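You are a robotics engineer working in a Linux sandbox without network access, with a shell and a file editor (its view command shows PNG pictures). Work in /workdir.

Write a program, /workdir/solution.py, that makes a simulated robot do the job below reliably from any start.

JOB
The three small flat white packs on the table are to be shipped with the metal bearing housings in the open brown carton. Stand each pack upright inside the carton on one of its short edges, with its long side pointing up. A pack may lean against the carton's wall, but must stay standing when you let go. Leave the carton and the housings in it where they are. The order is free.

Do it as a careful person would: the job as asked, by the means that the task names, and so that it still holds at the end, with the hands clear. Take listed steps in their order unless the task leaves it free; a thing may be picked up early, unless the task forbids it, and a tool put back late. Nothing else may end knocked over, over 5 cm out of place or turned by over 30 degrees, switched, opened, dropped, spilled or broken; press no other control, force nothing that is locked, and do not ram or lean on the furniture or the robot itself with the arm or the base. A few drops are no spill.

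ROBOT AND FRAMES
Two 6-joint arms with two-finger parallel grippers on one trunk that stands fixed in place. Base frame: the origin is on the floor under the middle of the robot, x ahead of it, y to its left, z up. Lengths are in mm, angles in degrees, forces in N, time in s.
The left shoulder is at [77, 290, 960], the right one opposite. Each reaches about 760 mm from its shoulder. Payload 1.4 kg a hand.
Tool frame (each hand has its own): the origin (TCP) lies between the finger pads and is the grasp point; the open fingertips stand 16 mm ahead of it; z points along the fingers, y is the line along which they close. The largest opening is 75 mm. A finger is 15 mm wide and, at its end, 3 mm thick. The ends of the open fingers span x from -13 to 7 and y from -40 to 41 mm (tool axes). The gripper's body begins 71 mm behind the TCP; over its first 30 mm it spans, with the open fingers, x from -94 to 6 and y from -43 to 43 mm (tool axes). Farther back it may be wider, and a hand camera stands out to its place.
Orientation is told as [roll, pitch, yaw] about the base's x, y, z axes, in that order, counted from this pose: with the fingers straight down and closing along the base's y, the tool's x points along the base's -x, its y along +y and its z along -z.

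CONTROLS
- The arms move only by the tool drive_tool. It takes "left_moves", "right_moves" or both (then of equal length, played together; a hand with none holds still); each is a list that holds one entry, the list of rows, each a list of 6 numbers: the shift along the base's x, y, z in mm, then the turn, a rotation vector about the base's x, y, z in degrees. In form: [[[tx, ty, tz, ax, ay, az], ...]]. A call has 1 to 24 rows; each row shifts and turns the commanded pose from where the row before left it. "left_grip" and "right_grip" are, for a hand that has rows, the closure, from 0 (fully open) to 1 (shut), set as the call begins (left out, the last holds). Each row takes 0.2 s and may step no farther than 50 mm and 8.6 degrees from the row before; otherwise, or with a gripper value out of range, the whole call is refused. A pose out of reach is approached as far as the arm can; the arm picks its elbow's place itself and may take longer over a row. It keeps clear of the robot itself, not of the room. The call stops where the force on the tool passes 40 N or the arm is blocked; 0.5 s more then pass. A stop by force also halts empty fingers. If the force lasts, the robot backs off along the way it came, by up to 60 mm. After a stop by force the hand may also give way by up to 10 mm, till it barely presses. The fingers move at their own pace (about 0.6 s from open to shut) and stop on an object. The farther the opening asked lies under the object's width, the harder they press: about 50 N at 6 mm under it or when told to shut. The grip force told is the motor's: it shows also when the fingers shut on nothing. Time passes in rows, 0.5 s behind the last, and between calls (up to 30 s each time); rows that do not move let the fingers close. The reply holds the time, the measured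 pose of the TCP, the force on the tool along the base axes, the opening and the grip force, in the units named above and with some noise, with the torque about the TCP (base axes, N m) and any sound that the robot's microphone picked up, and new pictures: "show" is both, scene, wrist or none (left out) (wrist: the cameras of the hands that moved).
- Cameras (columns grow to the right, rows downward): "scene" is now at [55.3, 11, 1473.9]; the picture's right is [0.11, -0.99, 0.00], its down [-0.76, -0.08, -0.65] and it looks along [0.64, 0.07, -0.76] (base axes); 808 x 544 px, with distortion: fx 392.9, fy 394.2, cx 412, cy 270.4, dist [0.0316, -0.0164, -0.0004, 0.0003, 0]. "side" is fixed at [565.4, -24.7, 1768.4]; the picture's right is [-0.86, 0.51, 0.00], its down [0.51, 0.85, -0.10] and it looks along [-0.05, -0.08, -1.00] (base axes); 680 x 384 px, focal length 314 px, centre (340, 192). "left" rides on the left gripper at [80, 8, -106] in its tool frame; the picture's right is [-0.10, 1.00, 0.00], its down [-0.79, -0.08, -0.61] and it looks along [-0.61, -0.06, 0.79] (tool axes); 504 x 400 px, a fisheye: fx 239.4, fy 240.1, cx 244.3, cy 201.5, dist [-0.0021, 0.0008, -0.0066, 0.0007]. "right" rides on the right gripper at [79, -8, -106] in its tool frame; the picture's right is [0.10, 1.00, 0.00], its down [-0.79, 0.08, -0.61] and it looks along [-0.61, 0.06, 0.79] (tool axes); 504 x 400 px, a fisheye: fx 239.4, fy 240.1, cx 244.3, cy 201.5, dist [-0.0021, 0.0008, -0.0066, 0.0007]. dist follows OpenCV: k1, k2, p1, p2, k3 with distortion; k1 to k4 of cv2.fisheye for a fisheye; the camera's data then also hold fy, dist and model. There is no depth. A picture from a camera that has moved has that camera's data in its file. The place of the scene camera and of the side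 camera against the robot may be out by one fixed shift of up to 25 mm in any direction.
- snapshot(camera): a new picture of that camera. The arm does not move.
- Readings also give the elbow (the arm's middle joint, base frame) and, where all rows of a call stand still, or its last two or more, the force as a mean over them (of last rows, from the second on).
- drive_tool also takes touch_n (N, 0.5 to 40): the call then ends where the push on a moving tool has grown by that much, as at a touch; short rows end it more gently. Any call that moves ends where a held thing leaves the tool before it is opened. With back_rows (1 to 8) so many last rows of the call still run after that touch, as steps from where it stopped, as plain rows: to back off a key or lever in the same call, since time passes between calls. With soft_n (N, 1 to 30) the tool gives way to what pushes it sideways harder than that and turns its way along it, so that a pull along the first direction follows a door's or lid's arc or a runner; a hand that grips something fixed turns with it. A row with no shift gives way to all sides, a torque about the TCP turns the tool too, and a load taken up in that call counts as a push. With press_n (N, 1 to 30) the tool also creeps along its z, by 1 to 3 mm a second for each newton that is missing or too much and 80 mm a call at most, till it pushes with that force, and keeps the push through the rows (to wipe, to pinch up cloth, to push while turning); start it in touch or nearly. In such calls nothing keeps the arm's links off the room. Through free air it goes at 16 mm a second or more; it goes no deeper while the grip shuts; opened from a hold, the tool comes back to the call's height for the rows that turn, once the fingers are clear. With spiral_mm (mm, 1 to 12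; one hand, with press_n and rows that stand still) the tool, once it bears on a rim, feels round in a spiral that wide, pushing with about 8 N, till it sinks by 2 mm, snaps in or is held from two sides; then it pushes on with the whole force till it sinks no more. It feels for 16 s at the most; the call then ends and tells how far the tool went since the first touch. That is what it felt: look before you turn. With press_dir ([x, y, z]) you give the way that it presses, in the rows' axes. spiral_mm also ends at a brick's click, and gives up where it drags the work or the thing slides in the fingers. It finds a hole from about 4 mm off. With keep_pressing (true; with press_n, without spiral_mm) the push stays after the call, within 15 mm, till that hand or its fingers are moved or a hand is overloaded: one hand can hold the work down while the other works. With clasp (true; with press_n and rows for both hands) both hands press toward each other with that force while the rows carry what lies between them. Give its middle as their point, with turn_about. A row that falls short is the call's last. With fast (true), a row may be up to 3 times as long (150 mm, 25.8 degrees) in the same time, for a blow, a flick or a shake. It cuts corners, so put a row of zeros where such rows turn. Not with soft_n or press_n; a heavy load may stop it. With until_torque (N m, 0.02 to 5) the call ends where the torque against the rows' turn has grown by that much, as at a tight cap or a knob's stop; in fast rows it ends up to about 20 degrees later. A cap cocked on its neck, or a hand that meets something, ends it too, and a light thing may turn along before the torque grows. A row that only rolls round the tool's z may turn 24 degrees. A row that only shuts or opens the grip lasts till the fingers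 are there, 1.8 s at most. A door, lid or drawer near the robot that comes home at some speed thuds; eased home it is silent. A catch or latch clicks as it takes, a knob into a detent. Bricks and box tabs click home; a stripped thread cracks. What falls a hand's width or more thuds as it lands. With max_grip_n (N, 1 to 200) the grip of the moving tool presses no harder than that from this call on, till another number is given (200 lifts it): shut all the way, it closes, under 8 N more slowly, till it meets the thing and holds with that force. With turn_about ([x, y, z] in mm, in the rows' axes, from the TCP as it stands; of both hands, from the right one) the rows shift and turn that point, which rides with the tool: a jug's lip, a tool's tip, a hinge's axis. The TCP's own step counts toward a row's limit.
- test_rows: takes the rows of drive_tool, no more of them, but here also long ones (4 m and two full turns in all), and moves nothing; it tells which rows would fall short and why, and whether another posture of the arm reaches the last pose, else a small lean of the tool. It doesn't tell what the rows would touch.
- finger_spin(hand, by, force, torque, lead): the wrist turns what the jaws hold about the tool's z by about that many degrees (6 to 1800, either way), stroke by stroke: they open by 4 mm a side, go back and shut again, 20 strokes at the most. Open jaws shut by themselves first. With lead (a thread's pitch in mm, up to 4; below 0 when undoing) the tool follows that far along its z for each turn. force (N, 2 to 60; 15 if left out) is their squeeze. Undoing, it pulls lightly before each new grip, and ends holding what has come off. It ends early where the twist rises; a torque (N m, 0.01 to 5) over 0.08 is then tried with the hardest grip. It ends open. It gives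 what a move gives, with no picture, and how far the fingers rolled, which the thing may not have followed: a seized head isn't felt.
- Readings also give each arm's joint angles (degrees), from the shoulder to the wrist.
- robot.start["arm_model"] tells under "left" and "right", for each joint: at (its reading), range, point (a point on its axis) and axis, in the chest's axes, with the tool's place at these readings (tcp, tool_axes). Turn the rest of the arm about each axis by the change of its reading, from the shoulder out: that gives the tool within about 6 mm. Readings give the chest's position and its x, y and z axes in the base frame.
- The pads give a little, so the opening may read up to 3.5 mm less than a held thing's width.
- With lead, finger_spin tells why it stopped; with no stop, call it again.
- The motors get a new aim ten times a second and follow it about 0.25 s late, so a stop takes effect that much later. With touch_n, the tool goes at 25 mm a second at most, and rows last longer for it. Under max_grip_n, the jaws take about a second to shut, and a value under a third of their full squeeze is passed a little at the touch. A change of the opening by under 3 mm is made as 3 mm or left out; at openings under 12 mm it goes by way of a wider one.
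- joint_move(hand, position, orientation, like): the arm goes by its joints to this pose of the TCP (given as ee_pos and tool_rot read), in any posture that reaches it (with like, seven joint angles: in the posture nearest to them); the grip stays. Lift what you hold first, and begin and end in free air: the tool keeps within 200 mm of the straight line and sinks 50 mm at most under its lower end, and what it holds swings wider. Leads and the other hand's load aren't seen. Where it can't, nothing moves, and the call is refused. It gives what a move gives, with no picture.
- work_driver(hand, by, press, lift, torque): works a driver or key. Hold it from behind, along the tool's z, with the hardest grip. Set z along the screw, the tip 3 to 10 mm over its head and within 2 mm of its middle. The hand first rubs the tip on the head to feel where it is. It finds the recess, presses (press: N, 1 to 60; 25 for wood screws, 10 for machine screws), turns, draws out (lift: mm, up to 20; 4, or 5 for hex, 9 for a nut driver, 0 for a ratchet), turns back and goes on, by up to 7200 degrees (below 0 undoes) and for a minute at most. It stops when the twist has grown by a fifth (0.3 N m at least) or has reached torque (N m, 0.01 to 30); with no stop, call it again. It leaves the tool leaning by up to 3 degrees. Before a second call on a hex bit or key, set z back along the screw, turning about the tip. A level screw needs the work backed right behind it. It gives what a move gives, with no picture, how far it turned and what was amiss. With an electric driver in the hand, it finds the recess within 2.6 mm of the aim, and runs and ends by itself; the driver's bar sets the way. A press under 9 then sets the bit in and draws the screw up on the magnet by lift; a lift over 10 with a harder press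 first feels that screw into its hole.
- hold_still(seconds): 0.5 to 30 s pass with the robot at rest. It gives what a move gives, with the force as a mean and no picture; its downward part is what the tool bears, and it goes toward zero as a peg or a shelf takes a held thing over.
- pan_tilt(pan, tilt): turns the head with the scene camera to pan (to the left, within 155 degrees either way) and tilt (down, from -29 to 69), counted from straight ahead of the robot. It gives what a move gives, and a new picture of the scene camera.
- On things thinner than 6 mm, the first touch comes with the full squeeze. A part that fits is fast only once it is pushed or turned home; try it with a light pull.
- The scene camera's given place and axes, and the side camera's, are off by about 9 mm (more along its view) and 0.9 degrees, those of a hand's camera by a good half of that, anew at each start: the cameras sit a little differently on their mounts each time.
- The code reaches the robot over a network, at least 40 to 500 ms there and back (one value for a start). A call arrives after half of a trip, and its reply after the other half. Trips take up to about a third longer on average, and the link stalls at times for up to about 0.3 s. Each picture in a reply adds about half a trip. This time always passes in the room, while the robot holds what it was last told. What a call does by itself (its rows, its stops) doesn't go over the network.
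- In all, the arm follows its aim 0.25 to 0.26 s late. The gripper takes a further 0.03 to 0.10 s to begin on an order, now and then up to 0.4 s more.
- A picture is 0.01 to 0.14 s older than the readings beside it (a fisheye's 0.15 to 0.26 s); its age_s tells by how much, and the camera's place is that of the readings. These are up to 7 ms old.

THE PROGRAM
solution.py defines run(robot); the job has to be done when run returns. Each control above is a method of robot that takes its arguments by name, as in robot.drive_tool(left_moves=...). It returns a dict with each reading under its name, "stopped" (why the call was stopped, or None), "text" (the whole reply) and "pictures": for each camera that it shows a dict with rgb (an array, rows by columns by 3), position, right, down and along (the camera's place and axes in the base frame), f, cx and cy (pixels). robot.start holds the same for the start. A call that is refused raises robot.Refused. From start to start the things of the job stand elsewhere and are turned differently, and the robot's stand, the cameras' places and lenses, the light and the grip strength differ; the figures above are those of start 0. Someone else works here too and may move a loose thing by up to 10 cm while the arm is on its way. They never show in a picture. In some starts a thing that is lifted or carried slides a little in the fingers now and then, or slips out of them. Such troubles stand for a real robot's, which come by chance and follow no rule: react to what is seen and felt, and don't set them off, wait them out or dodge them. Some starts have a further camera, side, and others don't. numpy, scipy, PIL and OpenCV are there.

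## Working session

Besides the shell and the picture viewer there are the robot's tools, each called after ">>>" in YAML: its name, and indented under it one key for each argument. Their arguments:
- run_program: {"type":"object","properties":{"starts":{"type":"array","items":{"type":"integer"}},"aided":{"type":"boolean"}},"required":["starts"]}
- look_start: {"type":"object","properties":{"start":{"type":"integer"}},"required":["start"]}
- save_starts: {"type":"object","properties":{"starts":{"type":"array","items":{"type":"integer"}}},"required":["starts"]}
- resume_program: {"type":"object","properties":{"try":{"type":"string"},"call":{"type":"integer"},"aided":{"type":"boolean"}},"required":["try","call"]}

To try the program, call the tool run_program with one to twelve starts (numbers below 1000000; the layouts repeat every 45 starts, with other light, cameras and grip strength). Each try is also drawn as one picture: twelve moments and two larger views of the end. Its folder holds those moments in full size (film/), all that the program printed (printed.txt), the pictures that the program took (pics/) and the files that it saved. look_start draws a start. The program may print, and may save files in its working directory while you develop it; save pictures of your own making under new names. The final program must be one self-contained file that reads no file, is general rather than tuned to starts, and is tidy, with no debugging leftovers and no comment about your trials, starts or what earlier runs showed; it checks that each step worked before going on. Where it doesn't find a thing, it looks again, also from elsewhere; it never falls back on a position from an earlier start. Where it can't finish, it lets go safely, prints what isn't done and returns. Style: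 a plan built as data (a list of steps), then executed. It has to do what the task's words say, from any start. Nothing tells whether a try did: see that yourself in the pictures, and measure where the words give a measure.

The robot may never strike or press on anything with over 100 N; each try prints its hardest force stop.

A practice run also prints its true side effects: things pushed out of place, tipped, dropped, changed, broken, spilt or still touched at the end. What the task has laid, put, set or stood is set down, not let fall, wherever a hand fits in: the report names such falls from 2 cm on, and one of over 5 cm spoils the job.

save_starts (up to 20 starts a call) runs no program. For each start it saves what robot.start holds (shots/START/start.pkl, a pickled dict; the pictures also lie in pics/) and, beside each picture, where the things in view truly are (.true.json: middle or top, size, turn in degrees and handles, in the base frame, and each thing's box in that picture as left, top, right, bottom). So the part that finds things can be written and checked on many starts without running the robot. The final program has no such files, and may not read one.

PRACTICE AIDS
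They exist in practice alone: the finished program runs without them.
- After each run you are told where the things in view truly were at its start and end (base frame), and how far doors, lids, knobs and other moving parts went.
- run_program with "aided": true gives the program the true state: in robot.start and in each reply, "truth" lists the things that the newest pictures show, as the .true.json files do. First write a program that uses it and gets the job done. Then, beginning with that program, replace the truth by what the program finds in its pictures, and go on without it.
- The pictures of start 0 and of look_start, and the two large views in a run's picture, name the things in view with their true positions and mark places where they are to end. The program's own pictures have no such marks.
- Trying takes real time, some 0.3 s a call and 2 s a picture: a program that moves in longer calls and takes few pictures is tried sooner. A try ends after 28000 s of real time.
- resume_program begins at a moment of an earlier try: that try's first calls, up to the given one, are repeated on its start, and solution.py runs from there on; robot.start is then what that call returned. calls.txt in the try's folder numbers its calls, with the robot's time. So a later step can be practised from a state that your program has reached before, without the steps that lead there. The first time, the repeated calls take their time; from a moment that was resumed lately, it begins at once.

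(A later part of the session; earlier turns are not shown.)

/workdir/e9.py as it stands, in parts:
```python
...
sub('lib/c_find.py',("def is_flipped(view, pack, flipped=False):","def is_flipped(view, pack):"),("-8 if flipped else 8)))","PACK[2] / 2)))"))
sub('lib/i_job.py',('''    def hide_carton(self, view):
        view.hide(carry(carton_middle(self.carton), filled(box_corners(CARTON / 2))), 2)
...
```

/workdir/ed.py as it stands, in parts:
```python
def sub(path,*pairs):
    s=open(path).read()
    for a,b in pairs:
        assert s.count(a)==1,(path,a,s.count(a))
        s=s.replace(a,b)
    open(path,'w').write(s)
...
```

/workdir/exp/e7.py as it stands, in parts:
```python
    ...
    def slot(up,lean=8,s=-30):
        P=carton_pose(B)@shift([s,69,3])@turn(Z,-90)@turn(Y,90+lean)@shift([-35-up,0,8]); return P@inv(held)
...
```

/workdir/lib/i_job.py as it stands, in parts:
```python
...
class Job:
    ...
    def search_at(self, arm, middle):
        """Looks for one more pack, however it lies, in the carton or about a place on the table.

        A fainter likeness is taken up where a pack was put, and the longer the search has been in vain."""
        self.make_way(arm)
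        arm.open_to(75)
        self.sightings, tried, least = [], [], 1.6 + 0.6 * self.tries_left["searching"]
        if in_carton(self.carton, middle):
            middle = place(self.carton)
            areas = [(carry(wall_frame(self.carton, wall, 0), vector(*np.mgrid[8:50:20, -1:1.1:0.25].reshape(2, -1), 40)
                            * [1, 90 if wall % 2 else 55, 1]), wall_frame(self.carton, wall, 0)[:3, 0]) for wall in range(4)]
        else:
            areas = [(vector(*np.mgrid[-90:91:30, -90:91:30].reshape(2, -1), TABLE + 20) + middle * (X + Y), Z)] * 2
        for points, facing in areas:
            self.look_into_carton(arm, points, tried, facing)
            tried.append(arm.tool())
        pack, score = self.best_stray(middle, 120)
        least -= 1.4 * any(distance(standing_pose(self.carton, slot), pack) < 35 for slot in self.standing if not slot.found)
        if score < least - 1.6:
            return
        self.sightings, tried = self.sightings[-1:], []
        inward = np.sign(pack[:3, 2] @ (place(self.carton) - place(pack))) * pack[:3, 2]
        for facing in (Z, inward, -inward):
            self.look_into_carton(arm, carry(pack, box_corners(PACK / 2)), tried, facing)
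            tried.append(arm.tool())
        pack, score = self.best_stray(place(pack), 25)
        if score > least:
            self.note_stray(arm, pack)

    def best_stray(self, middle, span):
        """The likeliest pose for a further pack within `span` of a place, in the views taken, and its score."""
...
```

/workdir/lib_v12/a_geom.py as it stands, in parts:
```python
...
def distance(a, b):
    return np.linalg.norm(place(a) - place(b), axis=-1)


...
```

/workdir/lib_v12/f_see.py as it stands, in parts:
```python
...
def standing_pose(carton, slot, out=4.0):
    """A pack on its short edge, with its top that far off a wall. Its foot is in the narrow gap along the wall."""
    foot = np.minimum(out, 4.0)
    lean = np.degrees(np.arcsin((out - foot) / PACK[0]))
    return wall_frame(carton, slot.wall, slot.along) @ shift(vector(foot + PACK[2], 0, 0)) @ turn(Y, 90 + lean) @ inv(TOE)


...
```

```bash
cd /workdir && python3 - <<'E'
from ed import *
sub('lib/i_job.py',
("""        The longer the search has been in vain, the fainter a likeness is taken up.\"\"\"""",
 """        A fainter likeness is taken up where a pack was put, and the longer the search has been in vain.\"\"\""""),
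("""        pack, score = self.best_stray(middle, 120)
        if score < least - 1.6:
            return
""","""        pack, score = self.best_stray(middle, 120)
        least -= 1.4 * any(distance(standing_pose(self.carton, slot), pack) < 35 for slot in self.standing if not slot.found)
        if score < least - 1.6:
            return
"""))
E
./mk.sh; grep -n "#270" -A0 runs/057_start1035/log.txt | cut -c1-80; cat lib/e_arm.py
```

```text
2430 solution.py
147:#270 t487.0 check that the pack stands cost=28.9 wall=1.0 along=48.0 tip=-6.


# ----------------------------------------------------------------------------- the arms and the head

STICTION = np.array([0.24, 0.5, 0.36, 0.34, 0.36, 0.3])   # degrees by which a joint stays behind its command
LEAST_ELBOW = 31.0                       # the elbow's reading is kept above this, well short of the stretched arm


class Trouble(Exception):
    """A step did not go as it should."""


def row_share(step):
    """How many full rows a step takes."""
    return max(np.linalg.norm(step[:3]) / 48, np.linalg.norm(step[3:]) / 8.3)


class Arm:
    """Moves one hand. Poses are true ones, save for `read` and `aim`, which are in the motors' terms."""

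    def __init__(self, robot, hand, belief):
        self.robot, self.hand, self.belief = robot, hand, belief
        self.take(robot.start)
        self.aim = self.read
        self.held = None                 # the held pack's pose in the tool's frame
        self.flipped = False             # whether the pack in work lay card down
        self.loose = False               # whether the held pack has to be laid down and gripped anew
        self.lost = None                 # where a pack was last known to be, if it is unclear how it lies
        self.squeeze = 200.0             # the hardest that the fingers may press
        self.way_out = []                # poses that lead back into free air
        self.setbacks = []               # tool poses at which a step has failed
        self.view = View(robot.start["pictures"][hand])
        self.lens = inv(self.read) @ self.view.pose
        self.errors = [(hand, name) for name in ("offsets", "gains", "wobble", "mount")]
        self.forget()

    def forget(self):
        """Drops what has been learnt of the errors of the arm and its camera."""
        self.oriented = self.knows_tips = False
        self.misses = 0                  # grips in a row that have gone amiss
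        for name, spread in zip(self.errors, ([2.5] * 6, [0.015] * 6, WOBBLE, [4, 4, 8, 0.5, 0.5, 0.5])):
            self.belief.start(name, 0.0, spread)

    def take(self, reply):
        self.read = shift(reply[self.hand + "_ee_pos"])
        self.read[:3, :3] = Rotation.from_euler("xyz", reply[self.hand + "_tool_rot"], degrees=True).as_matrix()
        self.read = self.read @ DOWN
        self.opening = reply[self.hand + "_gripper_width"]
        self.force = np.array(reply[self.hand + "_contact_force"])
        self.reply = reply

    def fail(self, how, pose=None):
        """Notes the pose as one to keep away from, and ends the step."""
        self.setbacks.append(self.tool() if pose is None else pose)
        raise Trouble(f"the {self.hand} hand {how}")

    def angles(self, pose):
        return joints(self.hand, pose)

    def joint_errors(self, q, state=None):
        offsets, gains = (self.belief.of(name, state) for name in self.errors[:2])
        return offsets + gains * (q - MID_POSTURE)

    def reach(self, poses):
        """By how many degrees the joints stay within their limits."""
        q = self.angles(poses)
        q = q - self.joint_errors(q) * (q[..., 2:3] > FOREARM_BEND + 1)
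        return np.minimum(q - LIMITS[0], LIMITS[1] - q).min(-1)

    def tool(self, state=None):
        """Where the tool truly is."""
        q = self.angles(self.read)
        told, true = tool_pose(self.hand, [q, q + self.joint_errors(q, state)])
        return stepped(true @ inv(told) @ self.read, self.belief.of(self.errors[2], state))

    def mount(self, state=None):
        """The camera's pose in the tool's frame."""
        return self.lens @ stepped(np.eye(4), self.belief.of(self.errors[3], state))

    def camera(self, state=None):
        return self.tool(state) @ self.mount(state)

    def angles_for(self, pose):
        """The joints' readings at which the tool is truly at a pose.

        To reach one that is a little too far, the tool leans outward about its tip or the foot of its pack."""
        pose = stepped(pose, -self.belief.of(self.errors[2]))
        tip = np.eye(4) if self.held is None else self.held @ HEEL
        q = self.angles(put(turn(leaning_axis(self.hand, pose), np.arange(0, 10, 0.1)) @ pose, tip, pose @ tip))
        q = q - self.joint_errors(q - self.joint_errors(q))
        q = q[np.minimum(q[:, 2], LEAST_ELBOW).argmax()]
        return q + max(LEAST_ELBOW - q[2], 0) * np.array([0, -0.49, 1, -0.51, 0, 0])

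    def rows_to(self, aim, pace):
        """Rows from the commanded pose to another. A nearly stretched arm strays unless its elbow turns slowly."""
        step, shares = step_between(self.aim, aim), np.linspace(0, 1, 41)
        elbow = self.angles(np.array([stepped(self.aim, share * step) for share in shares]))[:, 2]
        haste = abs(np.diff(elbow)) / (1.5 + np.maximum(elbow[1:] - LEAST_ELBOW, 0) / 4)
        spent = np.r_[0, np.cumsum(np.maximum(haste, row_share(step) / pace / 40) + 1e-9)]
        ends = np.interp(np.linspace(0, spent[-1], math.ceil(spent[-1]) + 1), spent, shares)
        return np.outer(np.diff(ends), step).tolist()

    def drive(self, aims, pace=1.0, rest=1, grip=None):
        """Leads the commanded pose through `aims`."""
        rows = []
        for aim in aims:
            rows += self.rows_to(aim, pace)
            self.aim = aim
        rows += [[0.0] * 6] * rest
        options = {"max_grip_n": self.squeeze} | ({} if grip is None else {self.hand + "_grip": grip})
        for i in range(0, len(rows), 24):
            before = self.read
            try:
                reply = self.robot.drive_tool(**{self.hand + "_moves": [rows[i:i + 24]]}, **options)
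            except self.robot.Refused as refusal:
                self.anchor()
                self.fail(f"was refused a move: {refusal}")
            self.take(reply)
            self.belief.fade(self.errors[2], math.exp(-row_share(step_between(before, self.read)) / 5), WOBBLE)
            cut_short = reply["stopped"] or "out of reach" in reply["text"]
            slipped = self.held is not None and ("left the tool" in reply["text"] or not self.grips(self.held))
            if cut_short or slipped:
                self.anchor()
            if slipped:
                self.held, self.lost = None, place(self.tool() @ self.held)
                raise Trouble("the pack slipped out of the fingers")
            if reply["stopped"]:
                self.fail(f"was stopped: {reply['stopped']}")
            if cut_short:
                return

    def grips(self, held):
        """Whether the fingers stand as wide as a pack that has this pose in the tool's frame."""
        return abs(self.opening - abs(held[1, :3]) @ PACK) < 5

    def anchor(self):
        """Sets the commanded pose to the present one."""
        self.aim = self.read
        position, orientation, like = (self.reply[self.hand + key] for key in ("_ee_pos", "_tool_rot", "_joint angles"))
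        with contextlib.suppress(self.robot.Refused):
            self.take(self.robot.joint_move(hand=self.hand, position=position, orientation=orientation, like=like))

    def glide(self, *poses, pace=0.5):
        """Goes straight through the poses, with each joint's command leading it by what it sticks."""
        q = self.angles(self.read)
        lead, aims = self.angles(self.aim) - q, []
        for goal in map(self.angles_for, poses):
            way = np.sign(goal - q) * (abs(goal - q) > 0.04)
            lead = np.where(way == 0, lead, way * np.clip(way * lead, STICTION, 3 * STICTION))
            aims.append(tool_pose(self.hand, goal + lead))
            q = goal
        self.drive(aims, pace)

    def swing(self, *poses):
        """Goes through the poses with all joints turning evenly in between."""
        aims, last, pace = [], self.aim, 1.0 if self.held is None else 0.7
        for goal in map(self.angles_for, poses):
            start = self.angles(last)
            way = tool_pose(self.hand, np.linspace(start, goal + STICTION * np.sign(goal - start), 120))
            for pose, following in zip(way[:-1], way[1:]):
                if row_share(step_between(last, following)) > 0.98 * pace:
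                    aims.append(pose)
                    last = pose
            last = way[-1]
            aims += [last, last]
        self.drive(aims, rest=0)

    def settle(self, pose, within=1.3, tries=3):
        """Corrects the tool's pose, and tells how far off it stays."""
        for _ in range(tries):
            step = step_between(self.tool(), pose)
            if max(np.linalg.norm(step[:3]), np.linalg.norm(step[3:])) < within:
                break
            self.glide(stepped(self.tool(), 0.85 * step))
        return distance(self.tool(), pose)

    def open_to(self, opening):
        self.held, self.squeeze = None, 200.0
        if abs(opening - self.opening) > 2:
            self.drive([], rest=4, grip=1 - opening / 75)

    def look(self):
        self.view = View(self.robot.snapshot(camera=self.hand)["pictures"][self.hand])
        self.view.pose = self.camera()
        hide_gripper(self.view, self.tool(), self.opening)
        return self.view


class Head:
    """The scene camera, with the error of its given pose."""

    def __init__(self, robot, belief):
        self.robot, self.belief, self.errors, self.held = robot, belief, ["head"], None
        belief.start("head", 0.0, [15.0] * 3 + [0.8] * 3)
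        self.told = View(robot.start["pictures"]["scene"]).pose

    def camera(self, state=None):
        return stepped(self.told, self.belief.of("head", state))

    def look(self, pan=None, tilt=None):
        reply = self.robot.snapshot(camera="scene") if pan is None else self.robot.pan_tilt(pan=pan, tilt=tilt)
        view = View(reply["pictures"]["scene"])
        self.told = view.pose
        view.pose = self.camera()
        return view
```

```bash
cd /workdir && awk 'length>120{print FILENAME":"FNR": "length}' lib/*.py | wc -l; awk 'length>120{print FILENAME":"FNR":"$0}' lib/*.py; which pyflakes flake8 pylint; python3 -c "import pyflakes" 
```

```text
29
lib/b_cam.py:112:    return at, tangent, normal * np.sign(((view.pixels(carry(poses, points + outward)) - at) * normal).sum(-1))[..., None]
lib/c_find.py:102:            card = put(card, shift(-PACK / 2 * Z), shift(view.on_level(view.project(place(card) + PACK / 2 * Z), TABLE)))
lib/c_find.py:133:    circles = [cv2.minAreaRect(view.on_level(blob, TABLE + 30)[:, :2].astype(np.float32)) for blob in blobs(yellow, 150)]
lib/c_find.py:171:        _, self.front, self.width = max((self.edges(view, things, yaw) for yaw in range(-60, 61)), key=lambda fit: fit[0])
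lib/c_find.py:185:        pairs = (sides[:, None] + sides) * (abs(left - right - TABLE_WIDTH) < 35) * (right < low[1] + 35) * (left > high[1] - 35)
lib/f_see.py:153:        return (card + 0.8 if arm.flipped else card / 4 + brass_match(view, packs) + blister_match(view, packs)) - surprise
lib/f_see.py:172:    return wall_frame(carton, slot.wall, slot.along) @ shift(vector(foot + PACK[2], 0, 0)) @ turn(Y, 90 + lean) @ inv(TOE)
lib/f_see.py:176:    """Where a box of these half sizes (height, width, thickness) best stands by a slot in all the views, and its score."""
lib/f_see.py:191:    """If a pack stands upright at a slot, rather than on a long edge: the wall, how far along it, its top how far off it."""
lib/g_stray.py:46:        """About how many centimetres of each pack's edges show, less what speaks against it: a pack has no dark spots."""
lib/g_stray.py:54:            weight = np.subtract(*shade.T[EDGE_FACES]).T * np.clip((ends[:, :12, 2] + ends[:, 12:, 2]) / 60 - TABLE / 30, 0.3, 1)
lib/h_plan.py:46:    return way_to(pack @ turn(Z, o.end) @ shift(PINCH + CREEP * X) @ turn(X, o.lean) @ turn(Y, -o.tilt) @ DOWN @ inv(PAD))
lib/h_plan.py:54:    return sift(o, arm, way + [shift(30 * Z) @ way[-1]], (np.s_[:1], 75, blocks, 12, 18), (np.s_[1:], TAKE, blocks, 5, 13))
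lib/h_plan.py:63:    return np.array([place(turn(Z, o.toward) @ shift(vector(share * o.length, min(4 * share, (1 - share) / 0.75) * o.swerve, 0)))
lib/h_plan.py:78:    o = sift(o, arm, drag_way(arm, pack, [0 * X], o)[:2], (np.s_[1:], 0, [TABLE_BLOCK], 12.5, 0), (ALL, 0, blocks, 5, 18))
lib/h_plan.py:90:    o = grips(o.cheapest_of(o.length * 360 + o.toward), arm, lambda o: shift(drag_path(o)[-1]) @ pack, blocks, (8, 28, 36, 44))
lib/h_plan.py:97:                return types.SimpleNamespace(cost=target.cost, path=path, grip=target, arm=presser, press=press.cheapest())
lib/h_plan.py:246:                     & (pack_room(carried, [pack_block(pack)]).min(0) > 8) for pack in packs], bool).reshape(len(packs), len(slots))
lib/h_plan.py:265:    """A grip across the width or, on edge, the thickness of a pack, in a frame whose y runs between the gripped faces."""
lib/h_plan.py:291:        some = fitting[np.minimum(room(grip, opening, blocks), room(grip, 0.6 * opening, blocks)) > -2].times(arch=(0, 20, 40))
lib/h_plan.py:296:        plans += some[pack_room(way[:5] @ inv(way[-1]) @ pack, walls).min(0) > min(pack_room(pack, walls), 0) - 2].in_order()[:1]
lib/h_plan.py:359:    The arm lifts at either end, as far as it takes to keep well clear, and carries a pack low over the table if it can."""
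lib/h_plan.py:367:            astray = np.mean(np.clip((150 - table.margin(packs)) / 37, 0, 3) + np.maximum(packs[:, 2, 3] - RIM - 60, 0) / 40)
lib/i_job.py:169:                            * [1, 90 if wall % 2 else 55, 1]), wall_frame(self.carton, wall, 0)[:3, 0]) for wall in range(4)]
lib/i_job.py:176:        least -= 1.4 * any(distance(standing_pose(self.carton, slot), pack) < 35 for slot in self.standing if not slot.found)
lib/i_job.py:235:        self.belief.start("carton", [*place(carton)[:2], known + (heading(carton) - known + 90) % 180 - 90], [30, 30, 5])
lib/j_run.py:76:             for angle, length in (itertools.product(range(0, 360, 45), (28, 55)) if flat else zip(range(0, 360, 90), [28] * 4))]
lib/j_run.py:79:                   and pack_room(shift(np.outer((0.3, 0.6, 1), move)) @ pack, walls).min() > min(pack_room(pack, walls), 0) - 3),
lib/j_run.py:174:        print(f"not done: {PACKS - job.upright()} of the {PACKS} packs could not be seen standing upright in the carton")which: no pyflakes in (/usr/local/sbin:/usr/local/bin:/usr/sbin:/usr/bin:/sbin:/bin)
which: no flake8 in (/usr/local/sbin:/usr/local/bin:/usr/sbin:/usr/bin:/sbin:/bin)
which: no pylint in (/usr/local/sbin:/usr/local/bin:/usr/sbin:/usr/bin:/sbin:/bin)
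Traceback (most recent call last):
  File "<string>", line 1, in <module>
    import pyflakes
ModuleNotFoundError: No module named 'pyflakes'
```

>>> run_program:
  starts: [1035,1086,1080,1043,1044,1045,1046,1047,1049,1050,1051,1052]
  aided: true

```text
start 1035: the program ran to its end; ended at 1580 s after 771 calls; force stops 0; side effects: none; picture: runs/058_start1035/film.png
truly, at the start (base frame, mm): blister pack middle [652.0, -214.0, 758.0], turned 4.0 degrees; housing carton top [642.0, -32.0, 753.0], turned -19.0 degrees; blister pack middle [695.0, 150.0, 758.0], turned -123.0 degrees; blister pack middle [659.0, 248.0, 758.0], turned -69.0 degrees; roll of hazard tape middle [541.0, 325.0, 774.0], turned -90.0 degrees; bearing in the bearing housing middle [591.0, 15.0, 776.0], slid to 0.0 (shut 0.0, open 7.0); bearing housing middle [591.0, 15.0, 763.0], turned -19.0 degrees; bearing in the bearing housing middle [569.0, -33.0, 776.0], slid to 0.0 (shut 0.0, open 7.0); bearing housing middle [569.0, -33.0, 763.0], turned -21.0 degrees; bearing in the bearing housing middle [648.0, -5.0, 776.0], slid to 0.0 (shut 0.0, open 7.0); open carton middle [642.0, -32.0, 806.0], turned -19.0 degrees; bearing housing middle [648.0, -5.0, 763.0], turned -19.0 degrees; bearing in the bearing housing middle [636.0, -59.0, 776.0], slid to 0.0 (shut 0.0, open 7.0); bearing housing middle [636.0, -59.0, 763.0], turned -19.0 degrees; bearing in the bearing housing middle [712.0, -24.0, 776.0], slid to 0.0 (shut 0.0, open 7.0); bearing housing middle [712.0, -24.0, 763.0], turned -20.0 degrees
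truly, at the end (base frame, mm): blister pack middle [609.0, -84.0, 788.0], turned 161.0 degrees; housing carton top [638.0, -35.0, 753.0], turned -19.0 degrees; blister pack middle [555.0, 27.0, 788.0], turned 104.0 degrees; blister pack middle [647.0, 23.0, 788.0], turned -77.0 degrees; roll of hazard tape middle [541.0, 325.0, 774.0], turned -90.0 degrees
truly, parts that move: bearing in the bearing housing slides from 0 (shut) to 7 (open) mm: 0 at the start, 0 to 0 on the way, 0 at the end
trouble: the pack slipped out of the fingers
trouble: no pack is seen standing where it was put
trouble: no pack is seen standing where it was put
trouble: the left hand has no way to grip the pack
trouble: the left hand does not see the pack where it was
not done: 1 of the 3 packs could not be seen standing upright in the carton
done ['[-11. -56.  38.] 102', '[-99.  32.  38.] 90', '[-10.  58.  38.] 90']

start 1086: the program ran to its end; ended at 1316 s after 657 calls; force stops 0; side effects: none; picture: runs/058_start1086/film.png
truly, at the start (base frame, mm): blister pack middle [473.0, -140.0, 758.0], turned 63.0 degrees; housing carton top [642.0, 24.0, 753.0], turned 92.0 degrees; blister pack middle [659.0, 265.0, 758.0], turned -154.0 degrees; blister pack middle [510.0, 219.0, 758.0], turned 3.0 degrees; roll of hazard tape middle [478.0, 375.0, 774.0], turned -90.0 degrees; bearing in the bearing housing middle [609.0, 87.0, 776.0], slid to 0.0 (shut 0.0, open 7.0); bearing housing middle [609.0, 87.0, 763.0], turned 91.0 degrees; bearing in the bearing housing middle [615.0, 19.0, 776.0], slid to 0.0 (shut 0.0, open 7.0); bearing housing middle [615.0, 19.0, 763.0], turned 92.0 degrees; open carton middle [642.0, 24.0, 806.0], turned 92.0 degrees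; bearing in the bearing housing middle [668.0, 88.0, 776.0], slid to 0.0 (shut 0.0, open 7.0); bearing housing middle [668.0, 88.0, 763.0], turned 93.0 degrees; bearing in the bearing housing middle [617.0, -40.0, 776.0], slid to 0.0 (shut 0.0, open 7.0); bearing in the bearing housing middle [669.0, 28.0, 776.0], slid to 0.0 (shut 0.0, open 7.0); bearing housing middle [617.0, -40.0, 763.0], turned 92.0 degrees; bearing housing middle [669.0, 28.0, 763.0], turned 92.0 degrees
truly, at the end (base frame, mm): blister pack middle [581.0, -39.0, 788.0], turned -3.0 degrees; housing carton top [641.0, 24.0, 753.0], turned 91.0 degrees; blister pack middle [667.0, 125.0, 788.0], turned 177.0 degrees; blister pack middle [580.0, 27.0, 788.0], turned -3.0 degrees; roll of hazard tape middle [478.0, 375.0, 774.0], turned -90.0 degrees
truly, parts that move: bearing in the bearing housing slides from 0 (shut) to 7 (open) mm: 0 at the start, 0 to 0 on the way, 0 at the end; servo press left start button slides from 0 (shut) to 5 (open) mm: -0 at the start, -0 to -0 on the way, -0 at the end
trouble: no pack is seen standing where it was put
trouble: no pack is seen standing where it was put
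trouble: the right hand missed the fallen pack
trouble: no pack is seen standing where it was put
trouble: no pack is seen standing where it was put
not done: 1 of the 3 packs could not be seen standing upright in the carton
done ['[ 62. -61.  38.] 90', '[-101.   28.   38.] 90', '[ -4. -61.  38.] 90']

start 1080: the program ran to its end; ended at 804 s after 461 calls; force stops 0; side effects: none; picture: runs/058_start1080/film.png
truly, at the start (base frame, mm): blister pack middle [652.0, -214.0, 758.0], turned 4.0 degrees; housing carton top [642.0, -32.0, 753.0], turned -19.0 degrees; blister pack middle [695.0, 150.0, 758.0], turned -123.0 degrees; blister pack middle [659.0, 248.0, 758.0], turned -69.0 degrees; bearing in the bearing housing middle [569.0, -33.0, 776.0], slid to 0.0 (shut 0.0, open 7.0); bearing in the bearing housing middle [591.0, 15.0, 776.0], slid to 0.0 (shut 0.0, open 7.0); bearing housing middle [569.0, -33.0, 763.0], turned -21.0 degrees; bearing housing middle [591.0, 15.0, 763.0], turned -19.0 degrees; roll of hazard tape middle [541.0, 325.0, 774.0], turned -90.0 degrees
truly, at the end (base frame, mm): blister pack middle [562.0, 35.0, 788.0], turned -75.0 degrees; housing carton top [642.0, -32.0, 753.0], turned -20.0 degrees; blister pack middle [618.0, -86.0, 788.0], turned 105.0 degrees; blister pack middle [658.0, 25.0, 788.0], turned -75.0 degrees; roll of hazard tape middle [541.0, 325.0, 774.0], turned -90.0 degrees
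truly, parts that move: bearing in the bearing housing slides from 0 (shut) to 7 (open) mm: 0 at the start, 0 to 0 on the way, 0 at the end
trouble: the pack slipped out of the fingers
trouble: no pack is seen standing where it was put
trouble: the pack slipped out of the fingers
trouble: the pack slipped out of the fingers
trouble: the pack slipped out of the fingers
done ['[-98.  36.  38.] 90', '[ -4. -59.  38.] 90', '[-4. 59. 38.] 90']

start 1043: the program ran to its end; ended at 833 s after 368 calls; force stops 0; side effects: none; picture: runs/058_start1043/film.png
truly, at the start (base frame, mm): blister pack middle [473.0, -223.0, 758.0], turned -61.0 degrees; housing carton top [466.0, -30.0, 753.0], turned -18.0 degrees; blister pack middle [643.0, 218.0, 758.0], turned 25.0 degrees; blister pack middle [481.0, 139.0, 758.0], turned 178.0 degrees; bearing in the bearing housing middle [414.0, 16.0, 776.0], slid to 0.0 (shut 0.0, open 7.0); bearing housing middle [414.0, 16.0, 763.0], turned -18.0 degrees; bearing in the bearing housing middle [393.0, -32.0, 776.0], slid to 0.0 (shut 0.0, open 7.0); bearing housing middle [393.0, -32.0, 763.0], turned -20.0 degrees; bearing in the bearing housing middle [471.0, -3.0, 776.0], slid to 0.0 (shut 0.0, open 7.0); open carton middle [466.0, -30.0, 806.0], turned -18.0 degrees; bearing housing middle [471.0, -3.0, 763.0], turned -18.0 degrees; bearing in the bearing housing middle [460.0, -57.0, 776.0], slid to 0.0 (shut 0.0, open 7.0); bearing housing middle [460.0, -57.0, 763.0], turned -18.0 degrees; roll of hazard tape middle [485.0, 325.0, 774.0], turned -90.0 degrees; bearing in the bearing housing middle [536.0, -21.0, 776.0], slid to 0.0 (shut 0.0, open 7.0); bearing housing middle [536.0, -21.0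, 763.0], turned -19.0 degrees
truly, at the end (base frame, mm): blister pack middle [382.0, 19.0, 788.0], turned -49.0 degrees; housing carton top [466.0, -30.0, 753.0], turned -18.0 degrees; blister pack middle [400.0, -63.0, 788.0], turned 67.0 degrees; blister pack middle [492.0, 18.0, 788.0], turned 131.0 degrees; roll of hazard tape middle [485.0, 325.0, 774.0], turned -90.0 degrees
truly, parts that move: bearing in the bearing housing slides from 0 (shut) to 7 (open) mm: 0 at the start, 0 to 0 on the way, 0 at the end
trouble: the pack slipped out of the fingers
trouble: the pack slipped out of the fingers
trouble: the pack does not hang in the fingers as it should
trouble: the right hand cannot get the pack down to the carton's floor
trouble: the pack has turned in the fingers
trouble: a pack stands too near the place that was meant for the next one
trouble: the pack slipped out of the fingers
done ['[-53. -52.  38.] 90', '[10. 54. 38.] 90', '[-95.  21.  38.] 90']

start 1044: the program ran to its end; ended at 339 s after 202 calls; force stops 0; side effects: none; picture: runs/058_start1044/film.png
truly, at the start (base frame, mm): blister pack middle [434.0, -185.0, 758.0], turned -161.0 degrees; housing carton top [500.0, 22.0, 753.0], turned 101.0 degrees; blister pack middle [646.0, 175.0, 758.0], turned -66.0 degrees; blister pack middle [492.0, 270.0, 758.0], turned -177.0 degrees; bearing in the bearing housing middle [457.0, 78.0, 776.0], slid to 0.0 (shut 0.0, open 7.0); bearing housing middle [457.0, 78.0, 763.0], turned 100.0 degrees; bearing in the bearing housing middle [515.0, 89.0, 776.0], slid to 0.0 (shut 0.0, open 7.0); bearing in the bearing housing middle [474.0, 13.0, 776.0], slid to 0.0 (shut 0.0, open 7.0); open carton middle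 [500.0, 22.0, 806.0], turned 101.0 degrees; bearing housing middle [515.0, 89.0, 763.0], turned 103.0 degrees; bearing housing middle [474.0, 13.0, 763.0], turned 102.0 degrees; bearing in the bearing housing middle [526.0, 30.0, 776.0], slid to 0.0 (shut 0.0, open 7.0); bearing housing middle [526.0, 30.0, 763.0], turned 101.0 degrees; bearing in the bearing housing middle [486.0, -46.0, 776.0], slid to 0.0 (shut 0.0, open 7.0); roll of hazard tape middle [484.0, 375.0, 774.0], turned -90.0 degrees; bearing housing middle [486.0, -46.0, 763.0], turned 101.0 degrees
truly, at the end (base frame, mm): blister pack middle [457.0, -43.0, 788.0], turned -174.0 degrees; housing carton top [500.0, 22.0, 753.0], turned 101.0 degrees; blister pack middle [496.0, 118.0, 788.0], turned 6.0 degrees; blister pack middle [443.0, 26.0, 788.0], turned -96.0 degrees; roll of hazard tape middle [484.0, 375.0, 774.0], turned -90.0 degrees
truly, parts that move: bearing in the bearing housing slides from 0 (shut) to 7 (open) mm: 0 at the start, 0 to 0 on the way, 0 at the end
done ['[ 56. -55.  38.] 90', '[-15. -55.  38.] 90', '[-95.  14.  38.] 90']

start 1045: the program ran to its end; ended at 355 s after 229 calls; force stops 0; side effects: none; picture: runs/058_start1045/film.png
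truly, at the start (base frame, mm): blister pack middle [515.0, -207.0, 758.0], turned -128.0 degrees; housing carton top [578.0, -23.0, 753.0], turned 32.0 degrees; blister pack middle [599.0, 211.0, 758.0], turned 168.0 degrees; blister pack middle [494.0, 226.0, 758.0], turned -19.0 degrees; roll of hazard tape middle [431.0, 375.0, 774.0], turned -90.0 degrees; bearing in the bearing housing middle [510.0, -33.0, 776.0], slid to 0.0 (shut 0.0, open 7.0); bearing housing middle [510.0, -33.0, 763.0], turned 32.0 degrees; bearing in the bearing housing middle [561.0, -2.0, 776.0], slid to 0.0 (shut 0.0, open 7.0); bearing housing middle [561.0, -2.0, 763.0], turned 32.0 degrees; open carton middle [578.0, -23.0, 806.0], turned 32.0 degrees; bearing in the bearing housing middle [533.0, -80.0, 776.0], slid to 0.0 (shut 0.0, open 7.0); bearing in the bearing housing middle [616.0, 37.0, 776.0], slid to 0.0 (shut 0.0, open 7.0); bearing housing middle [533.0, -80.0, 763.0], turned 30.0 degrees; bearing housing middle [616.0, 37.0, 763.0], turned 31.0 degrees; bearing in the bearing housing middle [595.0, -45.0, 776.0], slid to 0.0 (shut 0.0, open 7.0); bearing housing middle [595.0, -45.0, 763.0], turned 32.0 degrees
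truly, at the end (base frame, mm): blister pack middle [486.0, -56.0, 788.0], turned -176.0 degrees; housing carton top [578.0, -23.0, 753.0], turned 32.0 degrees; blister pack middle [525.0, 10.0, 788.0], turned -176.0 degrees; blister pack middle [580.0, -89.0, 788.0], turned 4.0 degrees; roll of hazard tape middle [431.0, 375.0, 774.0], turned -90.0 degrees
truly, parts that move: bearing in the bearing housing slides from 0 (shut) to 7 (open) mm: 0 at the start, 0 to 0 on the way, 0 at the end; servo press left start button slides from 0 (shut) to 5 (open) mm: -0 at the start, -0 to -0 on the way, -0 at the end
trouble: a pack stands too near the place that was meant for the next one
done ['[-96.  21.  38.] 90', '[-33. -57.  38.] 90', '[-27.  56.  38.] 90']

start 1046: the program ran to its end; ended at 511 s after 261 calls; force stops 0; side effects: none; picture: runs/058_start1046/film.png
truly, at the start (base frame, mm): blister pack middle [636.0, -196.0, 758.0], turned 88.0 degrees; housing carton top [568.0, -21.0, 753.0], turned 20.0 degrees; blister pack middle [760.0, 200.0, 758.0], turned -90.0 degrees; blister pack middle [578.0, 175.0, 758.0], turned 30.0 degrees; bearing in the bearing housing middle [499.0, -17.0, 776.0], slid to 0.0 (shut 0.0, open 7.0); roll of hazard tape middle [565.0, 375.0, 774.0], turned -90.0 degrees; bearing housing middle [499.0, -17.0, 763.0], turned 20.0 degrees; bearing in the bearing housing middle [555.0, 3.0, 776.0], slid to 0.0 (shut 0.0, open 7.0); bearing housing middle [555.0, 3.0, 763.0], turned 20.0 degrees; open carton middle [568.0, -21.0, 806.0], turned 20.0 degrees; bearing in the bearing housing middle [512.0, -68.0, 776.0], slid to 0.0 (shut 0.0, open 7.0); bearing in the bearing housing middle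 [618.0, 29.0, 776.0], slid to 0.0 (shut 0.0, open 7.0); bearing housing middle [512.0, -68.0, 763.0], turned 18.0 degrees; bearing housing middle [618.0, 29.0, 763.0], turned 19.0 degrees; bearing in the bearing housing middle [580.0, -46.0, 776.0], slid to 0.0 (shut 0.0, open 7.0); bearing housing middle [580.0, -46.0, 763.0], turned 20.0 degrees
truly, at the end (base frame, mm): blister pack middle [542.0, -93.0, 788.0], turned 81.0 degrees; housing carton top [568.0, -22.0, 753.0], turned 20.0 degrees; blister pack middle [538.0, 25.0, 788.0], turned 81.0 degrees; blister pack middle [605.0, -69.0, 788.0], turned 81.0 degrees; roll of hazard tape middle [565.0, 375.0, 774.0], turned -90.0 degrees
truly, parts that move: bearing in the bearing housing slides from 0 (shut) to 7 (open) mm: 0 at the start, 0 to 0 on the way, 0 at the end
trouble: the right hand does not see the pack where it was
trouble: the left hand does not see the pack where it was
done ['[-49. -58.  38.] 90', '[-12.  54.  38.] 90', '[ 19. -57.  38.] 90']

start 1047: the program ran to its end; ended at 425 s after 230 calls; force stops 0; side effects: none; picture: runs/058_start1047/film.png
truly, at the start (base frame, mm): blister pack middle [626.0, -180.0, 758.0], turned -102.0 degrees; housing carton top [485.0, 36.0, 753.0], turned 28.0 degrees; blister pack middle [652.0, 314.0, 758.0], turned -132.0 degrees; blister pack middle [467.0, 210.0, 758.0], turned -155.0 degrees; roll of hazard tape middle [450.0, 375.0, 774.0], turned -90.0 degrees; bearing in the bearing housing middle [416.0, 30.0, 776.0], slid to 0.0 (shut 0.0, open 7.0); bearing in the bearing housing middle [469.0, 58.0, 776.0], slid to 0.0 (shut 0.0, open 7.0); bearing housing middle [416.0, 30.0, 763.0], turned 28.0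 degrees; bearing housing middle [469.0, 58.0, 763.0], turned 29.0 degrees; open carton middle [485.0, 36.0, 806.0], turned 28.0 degrees; bearing in the bearing housing middle [526.0, 93.0, 776.0], slid to 0.0 (shut 0.0, open 7.0); bearing housing middle [526.0, 93.0, 763.0], turned 27.0 degrees; bearing in the bearing housing middle [437.0, -19.0, 776.0], slid to 0.0 (shut 0.0, open 7.0); bearing in the bearing housing middle [500.0, 13.0, 776.0], slid to 0.0 (shut 0.0, open 7.0); bearing housing middle [437.0, -19.0, 763.0], turned 26.0 degrees; bearing housing middle [500.0, 13.0, 763.0], turned 28.0 degrees
truly, at the end (base frame, mm): blister pack middle [470.0, -34.0, 788.0], turned 150.0 degrees; housing carton top [485.0, 36.0, 753.0], turned 28.0 degrees; blister pack middle [472.0, 92.0, 788.0], turned 150.0 degrees; blister pack middle [406.0, 55.0, 788.0], turned 150.0 degrees; roll of hazard tape middle [450.0, 375.0, 774.0], turned -90.0 degrees
truly, parts that move: bearing in the bearing housing slides from 0 (shut) to 7 (open) mm: 0 at the start, 0 to 0 on the way, 0 at the end; servo press left start button slides from 0 (shut) to 5 (open) mm: -0 at the start, -0 to -0 on the way, -0 at the end
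trouble: a pack stands too near the place that was meant for the next one
trouble: the left hand does not see the pack where it was
done ['[15. 56. 38.] 90', '[-61.  54.  38.] 90', '[-46. -55.  38.] 90']

start 1049: the program ran to its end; ended at 339 s after 208 calls; force stops 0; side effects: none; picture: runs/058_start1049/film.png
truly, at the start (base frame, mm): blister pack middle [619.0, -251.0, 758.0], turned -18.0 degrees; housing carton top [500.0, -53.0, 753.0], turned -45.0 degrees; blister pack middle [636.0, 150.0, 758.0], turned -90.0 degrees; blister pack middle [458.0, 138.0, 758.0], turned -108.0 degrees; roll of hazard tape middle [441.0, 325.0, 774.0], turned -90.0 degrees; bearing in the bearing housing middle [474.0, 11.0, 776.0], slid to 0.0 (shut 0.0, open 7.0); bearing in the bearing housing middle [433.0, -23.0, 776.0], slid to 0.0 (shut 0.0, open 7.0); bearing housing middle [474.0, 11.0, 763.0], turned -44.0 degrees; bearing housing middle [433.0, -23.0, 763.0], turned -47.0 degrees; open carton middle [500.0, -53.0, 806.0], turned -45.0 degrees; bearing in the bearing housing middle [517.0, -31.0, 776.0], slid to 0.0 (shut 0.0, open 7.0); bearing housing middle [517.0, -31.0, 763.0], turned -44.0 degrees; bearing in the bearing housing middle [483.0, -74.0, 776.0], slid to 0.0 (shut 0.0, open 7.0); bearing housing middle [483.0, -74.0, 763.0], turned -44.0 degrees; bearing in the bearing housing middle [567.0, -76.0, 776.0], slid to 0.0 (shut 0.0, open 7.0); bearing housing middle [567.0, -76.0, 763.0], turned -46.0 degrees
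truly, at the end (base frame, mm): blister pack middle [484.0, -117.0, 788.0], turned -3.0 degrees; housing carton top [501.0, -53.0, 753.0], turned -44.0 degrees; blister pack middle [512.0, 14.0, 788.0], turned -3.0 degrees; blister pack middle [433.0, -64.0, 788.0], turned -3.0 degrees; roll of hazard tape middle [441.0, 325.0, 774.0], turned -90.0 degrees
truly, parts that move: bearing in the bearing housing slides from 0 (shut) to 7 (open) mm: 0 at the start, 0 to 0 on the way, 0 at the end; servo press left start button slides from 0 (shut) to 5 (open) mm: -0 at the start, -0 to -0 on the way, -0 at the end
done ['[ 32. -58.  38.] 90', '[-42. -54.  38.] 90', '[-39.  56.  38.] 90', '[-41. -55.  38.] 90']

start 1050: the program ran to its end; ended at 724 s after 336 calls; force stops 0; side effects: none; picture: runs/058_start1050/film.png
truly, at the start (base frame, mm): blister pack middle [418.0, -121.0, 758.0], turned -109.0 degrees; housing carton top [551.0, 105.0, 753.0], turned -44.0 degrees; blister pack middle [591.0, 368.0, 758.0], turned -138.0 degrees; blister pack middle [467.0, 364.0, 758.0], turned -91.0 degrees; roll of hazard tape middle [405.0, 473.0, 774.0], turned -90.0 degrees; bearing in the bearing housing middle [524.0, 169.0, 776.0], slid to 0.0 (shut 0.0, open 7.0); bearing in the bearing housing middle [484.0, 134.0, 776.0], slid to 0.0 (shut 0.0, open 7.0); bearing housing middle [524.0, 169.0, 763.0], turned -44.0 degrees; bearing housing middle [484.0, 134.0, 763.0], turned -46.0 degrees; open carton middle [551.0, 105.0, 806.0], turned -44.0 degrees; bearing in the bearing housing middle [567.0, 127.0, 776.0], slid to 0.0 (shut 0.0, open 7.0); bearing housing middle [567.0, 127.0, 763.0], turned -43.0 degrees; bearing in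 the bearing housing middle [534.0, 83.0, 776.0], slid to 0.0 (shut 0.0, open 7.0); bearing housing middle [534.0, 83.0, 763.0], turned -44.0 degrees; bearing in the bearing housing middle [577.0, 41.0, 776.0], slid to 0.0 (shut 0.0, open 7.0); bearing housing middle [577.0, 41.0, 763.0], turned -42.0 degrees
truly, at the end (base frame, mm): blister pack middle [595.0, 138.0, 788.0], turned -91.0 degrees; housing carton top [551.0, 105.0, 753.0], turned -44.0 degrees; blister pack middle [524.0, 55.0, 788.0], turned 89.0 degrees; blister pack middle [497.0, 187.0, 788.0], turned 89.0 degrees; roll of hazard tape middle [405.0, 473.0, 774.0], turned -90.0 degrees; bearing in the bearing housing middle [525.0, 168.0, 776.0], slid to 0.0 (shut 0.0, open 7.0); bearing in the bearing housing middle [484.0, 134.0, 776.0], slid to 0.0 (shut 0.0, open 7.0); bearing housing middle [525.0, 168.0, 763.0], turned -44.0 degrees; bearing housing middle [484.0, 134.0, 763.0], turned -46.0 degrees
truly, parts that move: bearing in the bearing housing slides from 0 (shut) to 7 (open) mm: 0 at the start, 0 to 0 on the way, 0 at the end
trouble: a pack stands too near the place that was meant for the next one
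trouble: the pack does not hang in the fingers as it should
trouble: the pack does not hang in the fingers as it should
done ['[ 15. -55.  38.] 90', '[-96.  21.  38.] 90', '[ 9. 54. 38.] 90', '[ 15. -55.  38.] 90']

start 1051: the program ran to its end; ended at 525 s after 268 calls; force stops 0; side effects: none; picture: runs/058_start1051/film.png
truly, at the start (base frame, mm): blister pack middle [701.0, -260.0, 758.0], turned 162.0 degrees; housing carton top [638.0, -90.0, 753.0], turned -167.0 degrees; blister pack middle [754.0, 150.0, 758.0], turned -90.0 degrees; blister pack middle [664.0, 243.0, 758.0], turned -83.0 degrees; roll of hazard tape middle [559.0, 325.0, 774.0], turned -90.0 degrees; bearing in the bearing housing middle [570.0, -78.0, 776.0], slid to 0.0 (shut 0.0, open 7.0); bearing housing middle [570.0, -78.0, 763.0], turned -165.0 degrees; bearing in the bearing housing middle [629.0, -64.0, 776.0], slid to 0.0 (shut 0.0, open 7.0); bearing housing middle [629.0, -64.0, 763.0], turned -166.0 degrees; open carton middle [638.0, -90.0, 806.0], turned -167.0 degrees; bearing in the bearing housing middle [583.0, -135.0, 776.0], slid to 0.0 (shut 0.0, open 7.0); bearing housing middle [583.0, -135.0, 763.0], turned -168.0 degrees; bearing in the bearing housing middle [699.0, -50.0, 776.0], slid to 0.0 (shut 0.0, open 7.0); bearing housing middle [699.0, -50.0, 763.0], turned -169.0 degrees; bearing in the bearing housing middle [648.0, -116.0, 776.0], slid to 0.0 (shut 0.0, open 7.0); bearing housing middle [648.0, -116.0, 763.0], turned -166.0 degrees
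truly, at the end (base frame, mm): blister pack middle [620.0, -151.0, 788.0], turned 177.0 degrees; housing carton top [639.0, -90.0, 753.0], turned -167.0 degrees; blister pack middle [608.0, -40.0, 788.0], turned 177.0 degrees; blister pack middle [536.0, -92.0, 788.0], turned 177.0 degrees; roll of hazard tape middle [559.0, 325.0, 774.0], turned -90.0 degrees
truly, parts that move: bearing in the bearing housing slides from 0 (shut) to 7 (open) mm: 0 at the start, 0 to 0 on the way, 0 at the end
trouble: the pack slipped out of the fingers
trouble: the pack slipped out of the fingers
done ['[-33. -55.  38.] 90', '[-102.   21.   38.] 90', '[-32. -55.  38.] 90', '[-19.  56.  38.] 90', '[-101.   21.   38.] 90']

start 1052: the program ran to its end; ended at 439 s after 224 calls; force stops 0; side effects: none; picture: runs/058_start1052/film.png
truly, at the start (base frame, mm): blister pack middle [437.0, -239.0, 758.0], turned 174.0 degrees; housing carton top [358.0, -24.0, 753.0], turned 17.0 degrees; blister pack middle [479.0, 175.0, 758.0], turned -16.0 degrees; blister pack middle [375.0, 136.0, 758.0], turned 23.0 degrees; bearing in the bearing housing middle [347.0, 1.0, 776.0], slid to 0.0 (shut 0.0, open 7.0); open carton middle [358.0, -24.0, 806.0], turned 17.0 degrees; bearing in the bearing housing middle [289.0, -16.0, 776.0], slid to 0.0 (shut 0.0, open 7.0); bearing in the bearing housing middle [410.0, 24.0, 776.0], slid to 0.0 (shut 0.0, open 7.0); bearing housing middle [347.0, 1.0, 763.0], turned 17.0 degrees; bearing housing middle [289.0, -16.0, 763.0], turned 17.0 degrees; bearing housing middle [410.0, 24.0, 763.0], turned 16.0 degrees; bearing in the bearing housing middle [369.0, -49.0, 776.0], slid to 0.0 (shut 0.0, open 7.0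); bearing in the bearing housing middle [299.0, -68.0, 776.0], slid to 0.0 (shut 0.0, open 7.0); bearing in the bearing housing middle [427.0, -33.0, 776.0], slid to 0.0 (shut 0.0, open 7.0); bearing housing middle [369.0, -49.0, 763.0], turned 17.0 degrees; bearing housing middle [299.0, -68.0, 763.0], turned 15.0 degrees
truly, at the end (base frame, mm): blister pack middle [319.0, -92.0, 788.0], turned 120.0 degrees; housing carton top [358.0, -24.0, 753.0], turned 17.0 degrees; blister pack middle [291.0, 13.0, 788.0], turned -60.0 degrees; blister pack middle [394.0, 46.0, 788.0], turned -60.0 degrees; roll of hazard tape middle [273.0, 325.0, 774.0], turned -90.0 degrees; bearing in the bearing housing middle [300.0, -68.0, 776.0], slid to 0.0 (shut 0.0, open 7.0); bearing housing middle [300.0, -68.0, 763.0], turned 15.0 degrees
truly, parts that move: bearing in the bearing housing slides from 0 (shut) to 7 (open) mm: 0 at the start, 0 to 0 on the way, 0 at the end
trouble: a pack stands too near the place that was meant for the next one
trouble: the pack slipped out of the fingers
done ['[-57. -54.  38.] 90', '[-53.  55.  38.] 90', '[55. 56. 38.] 90']
```

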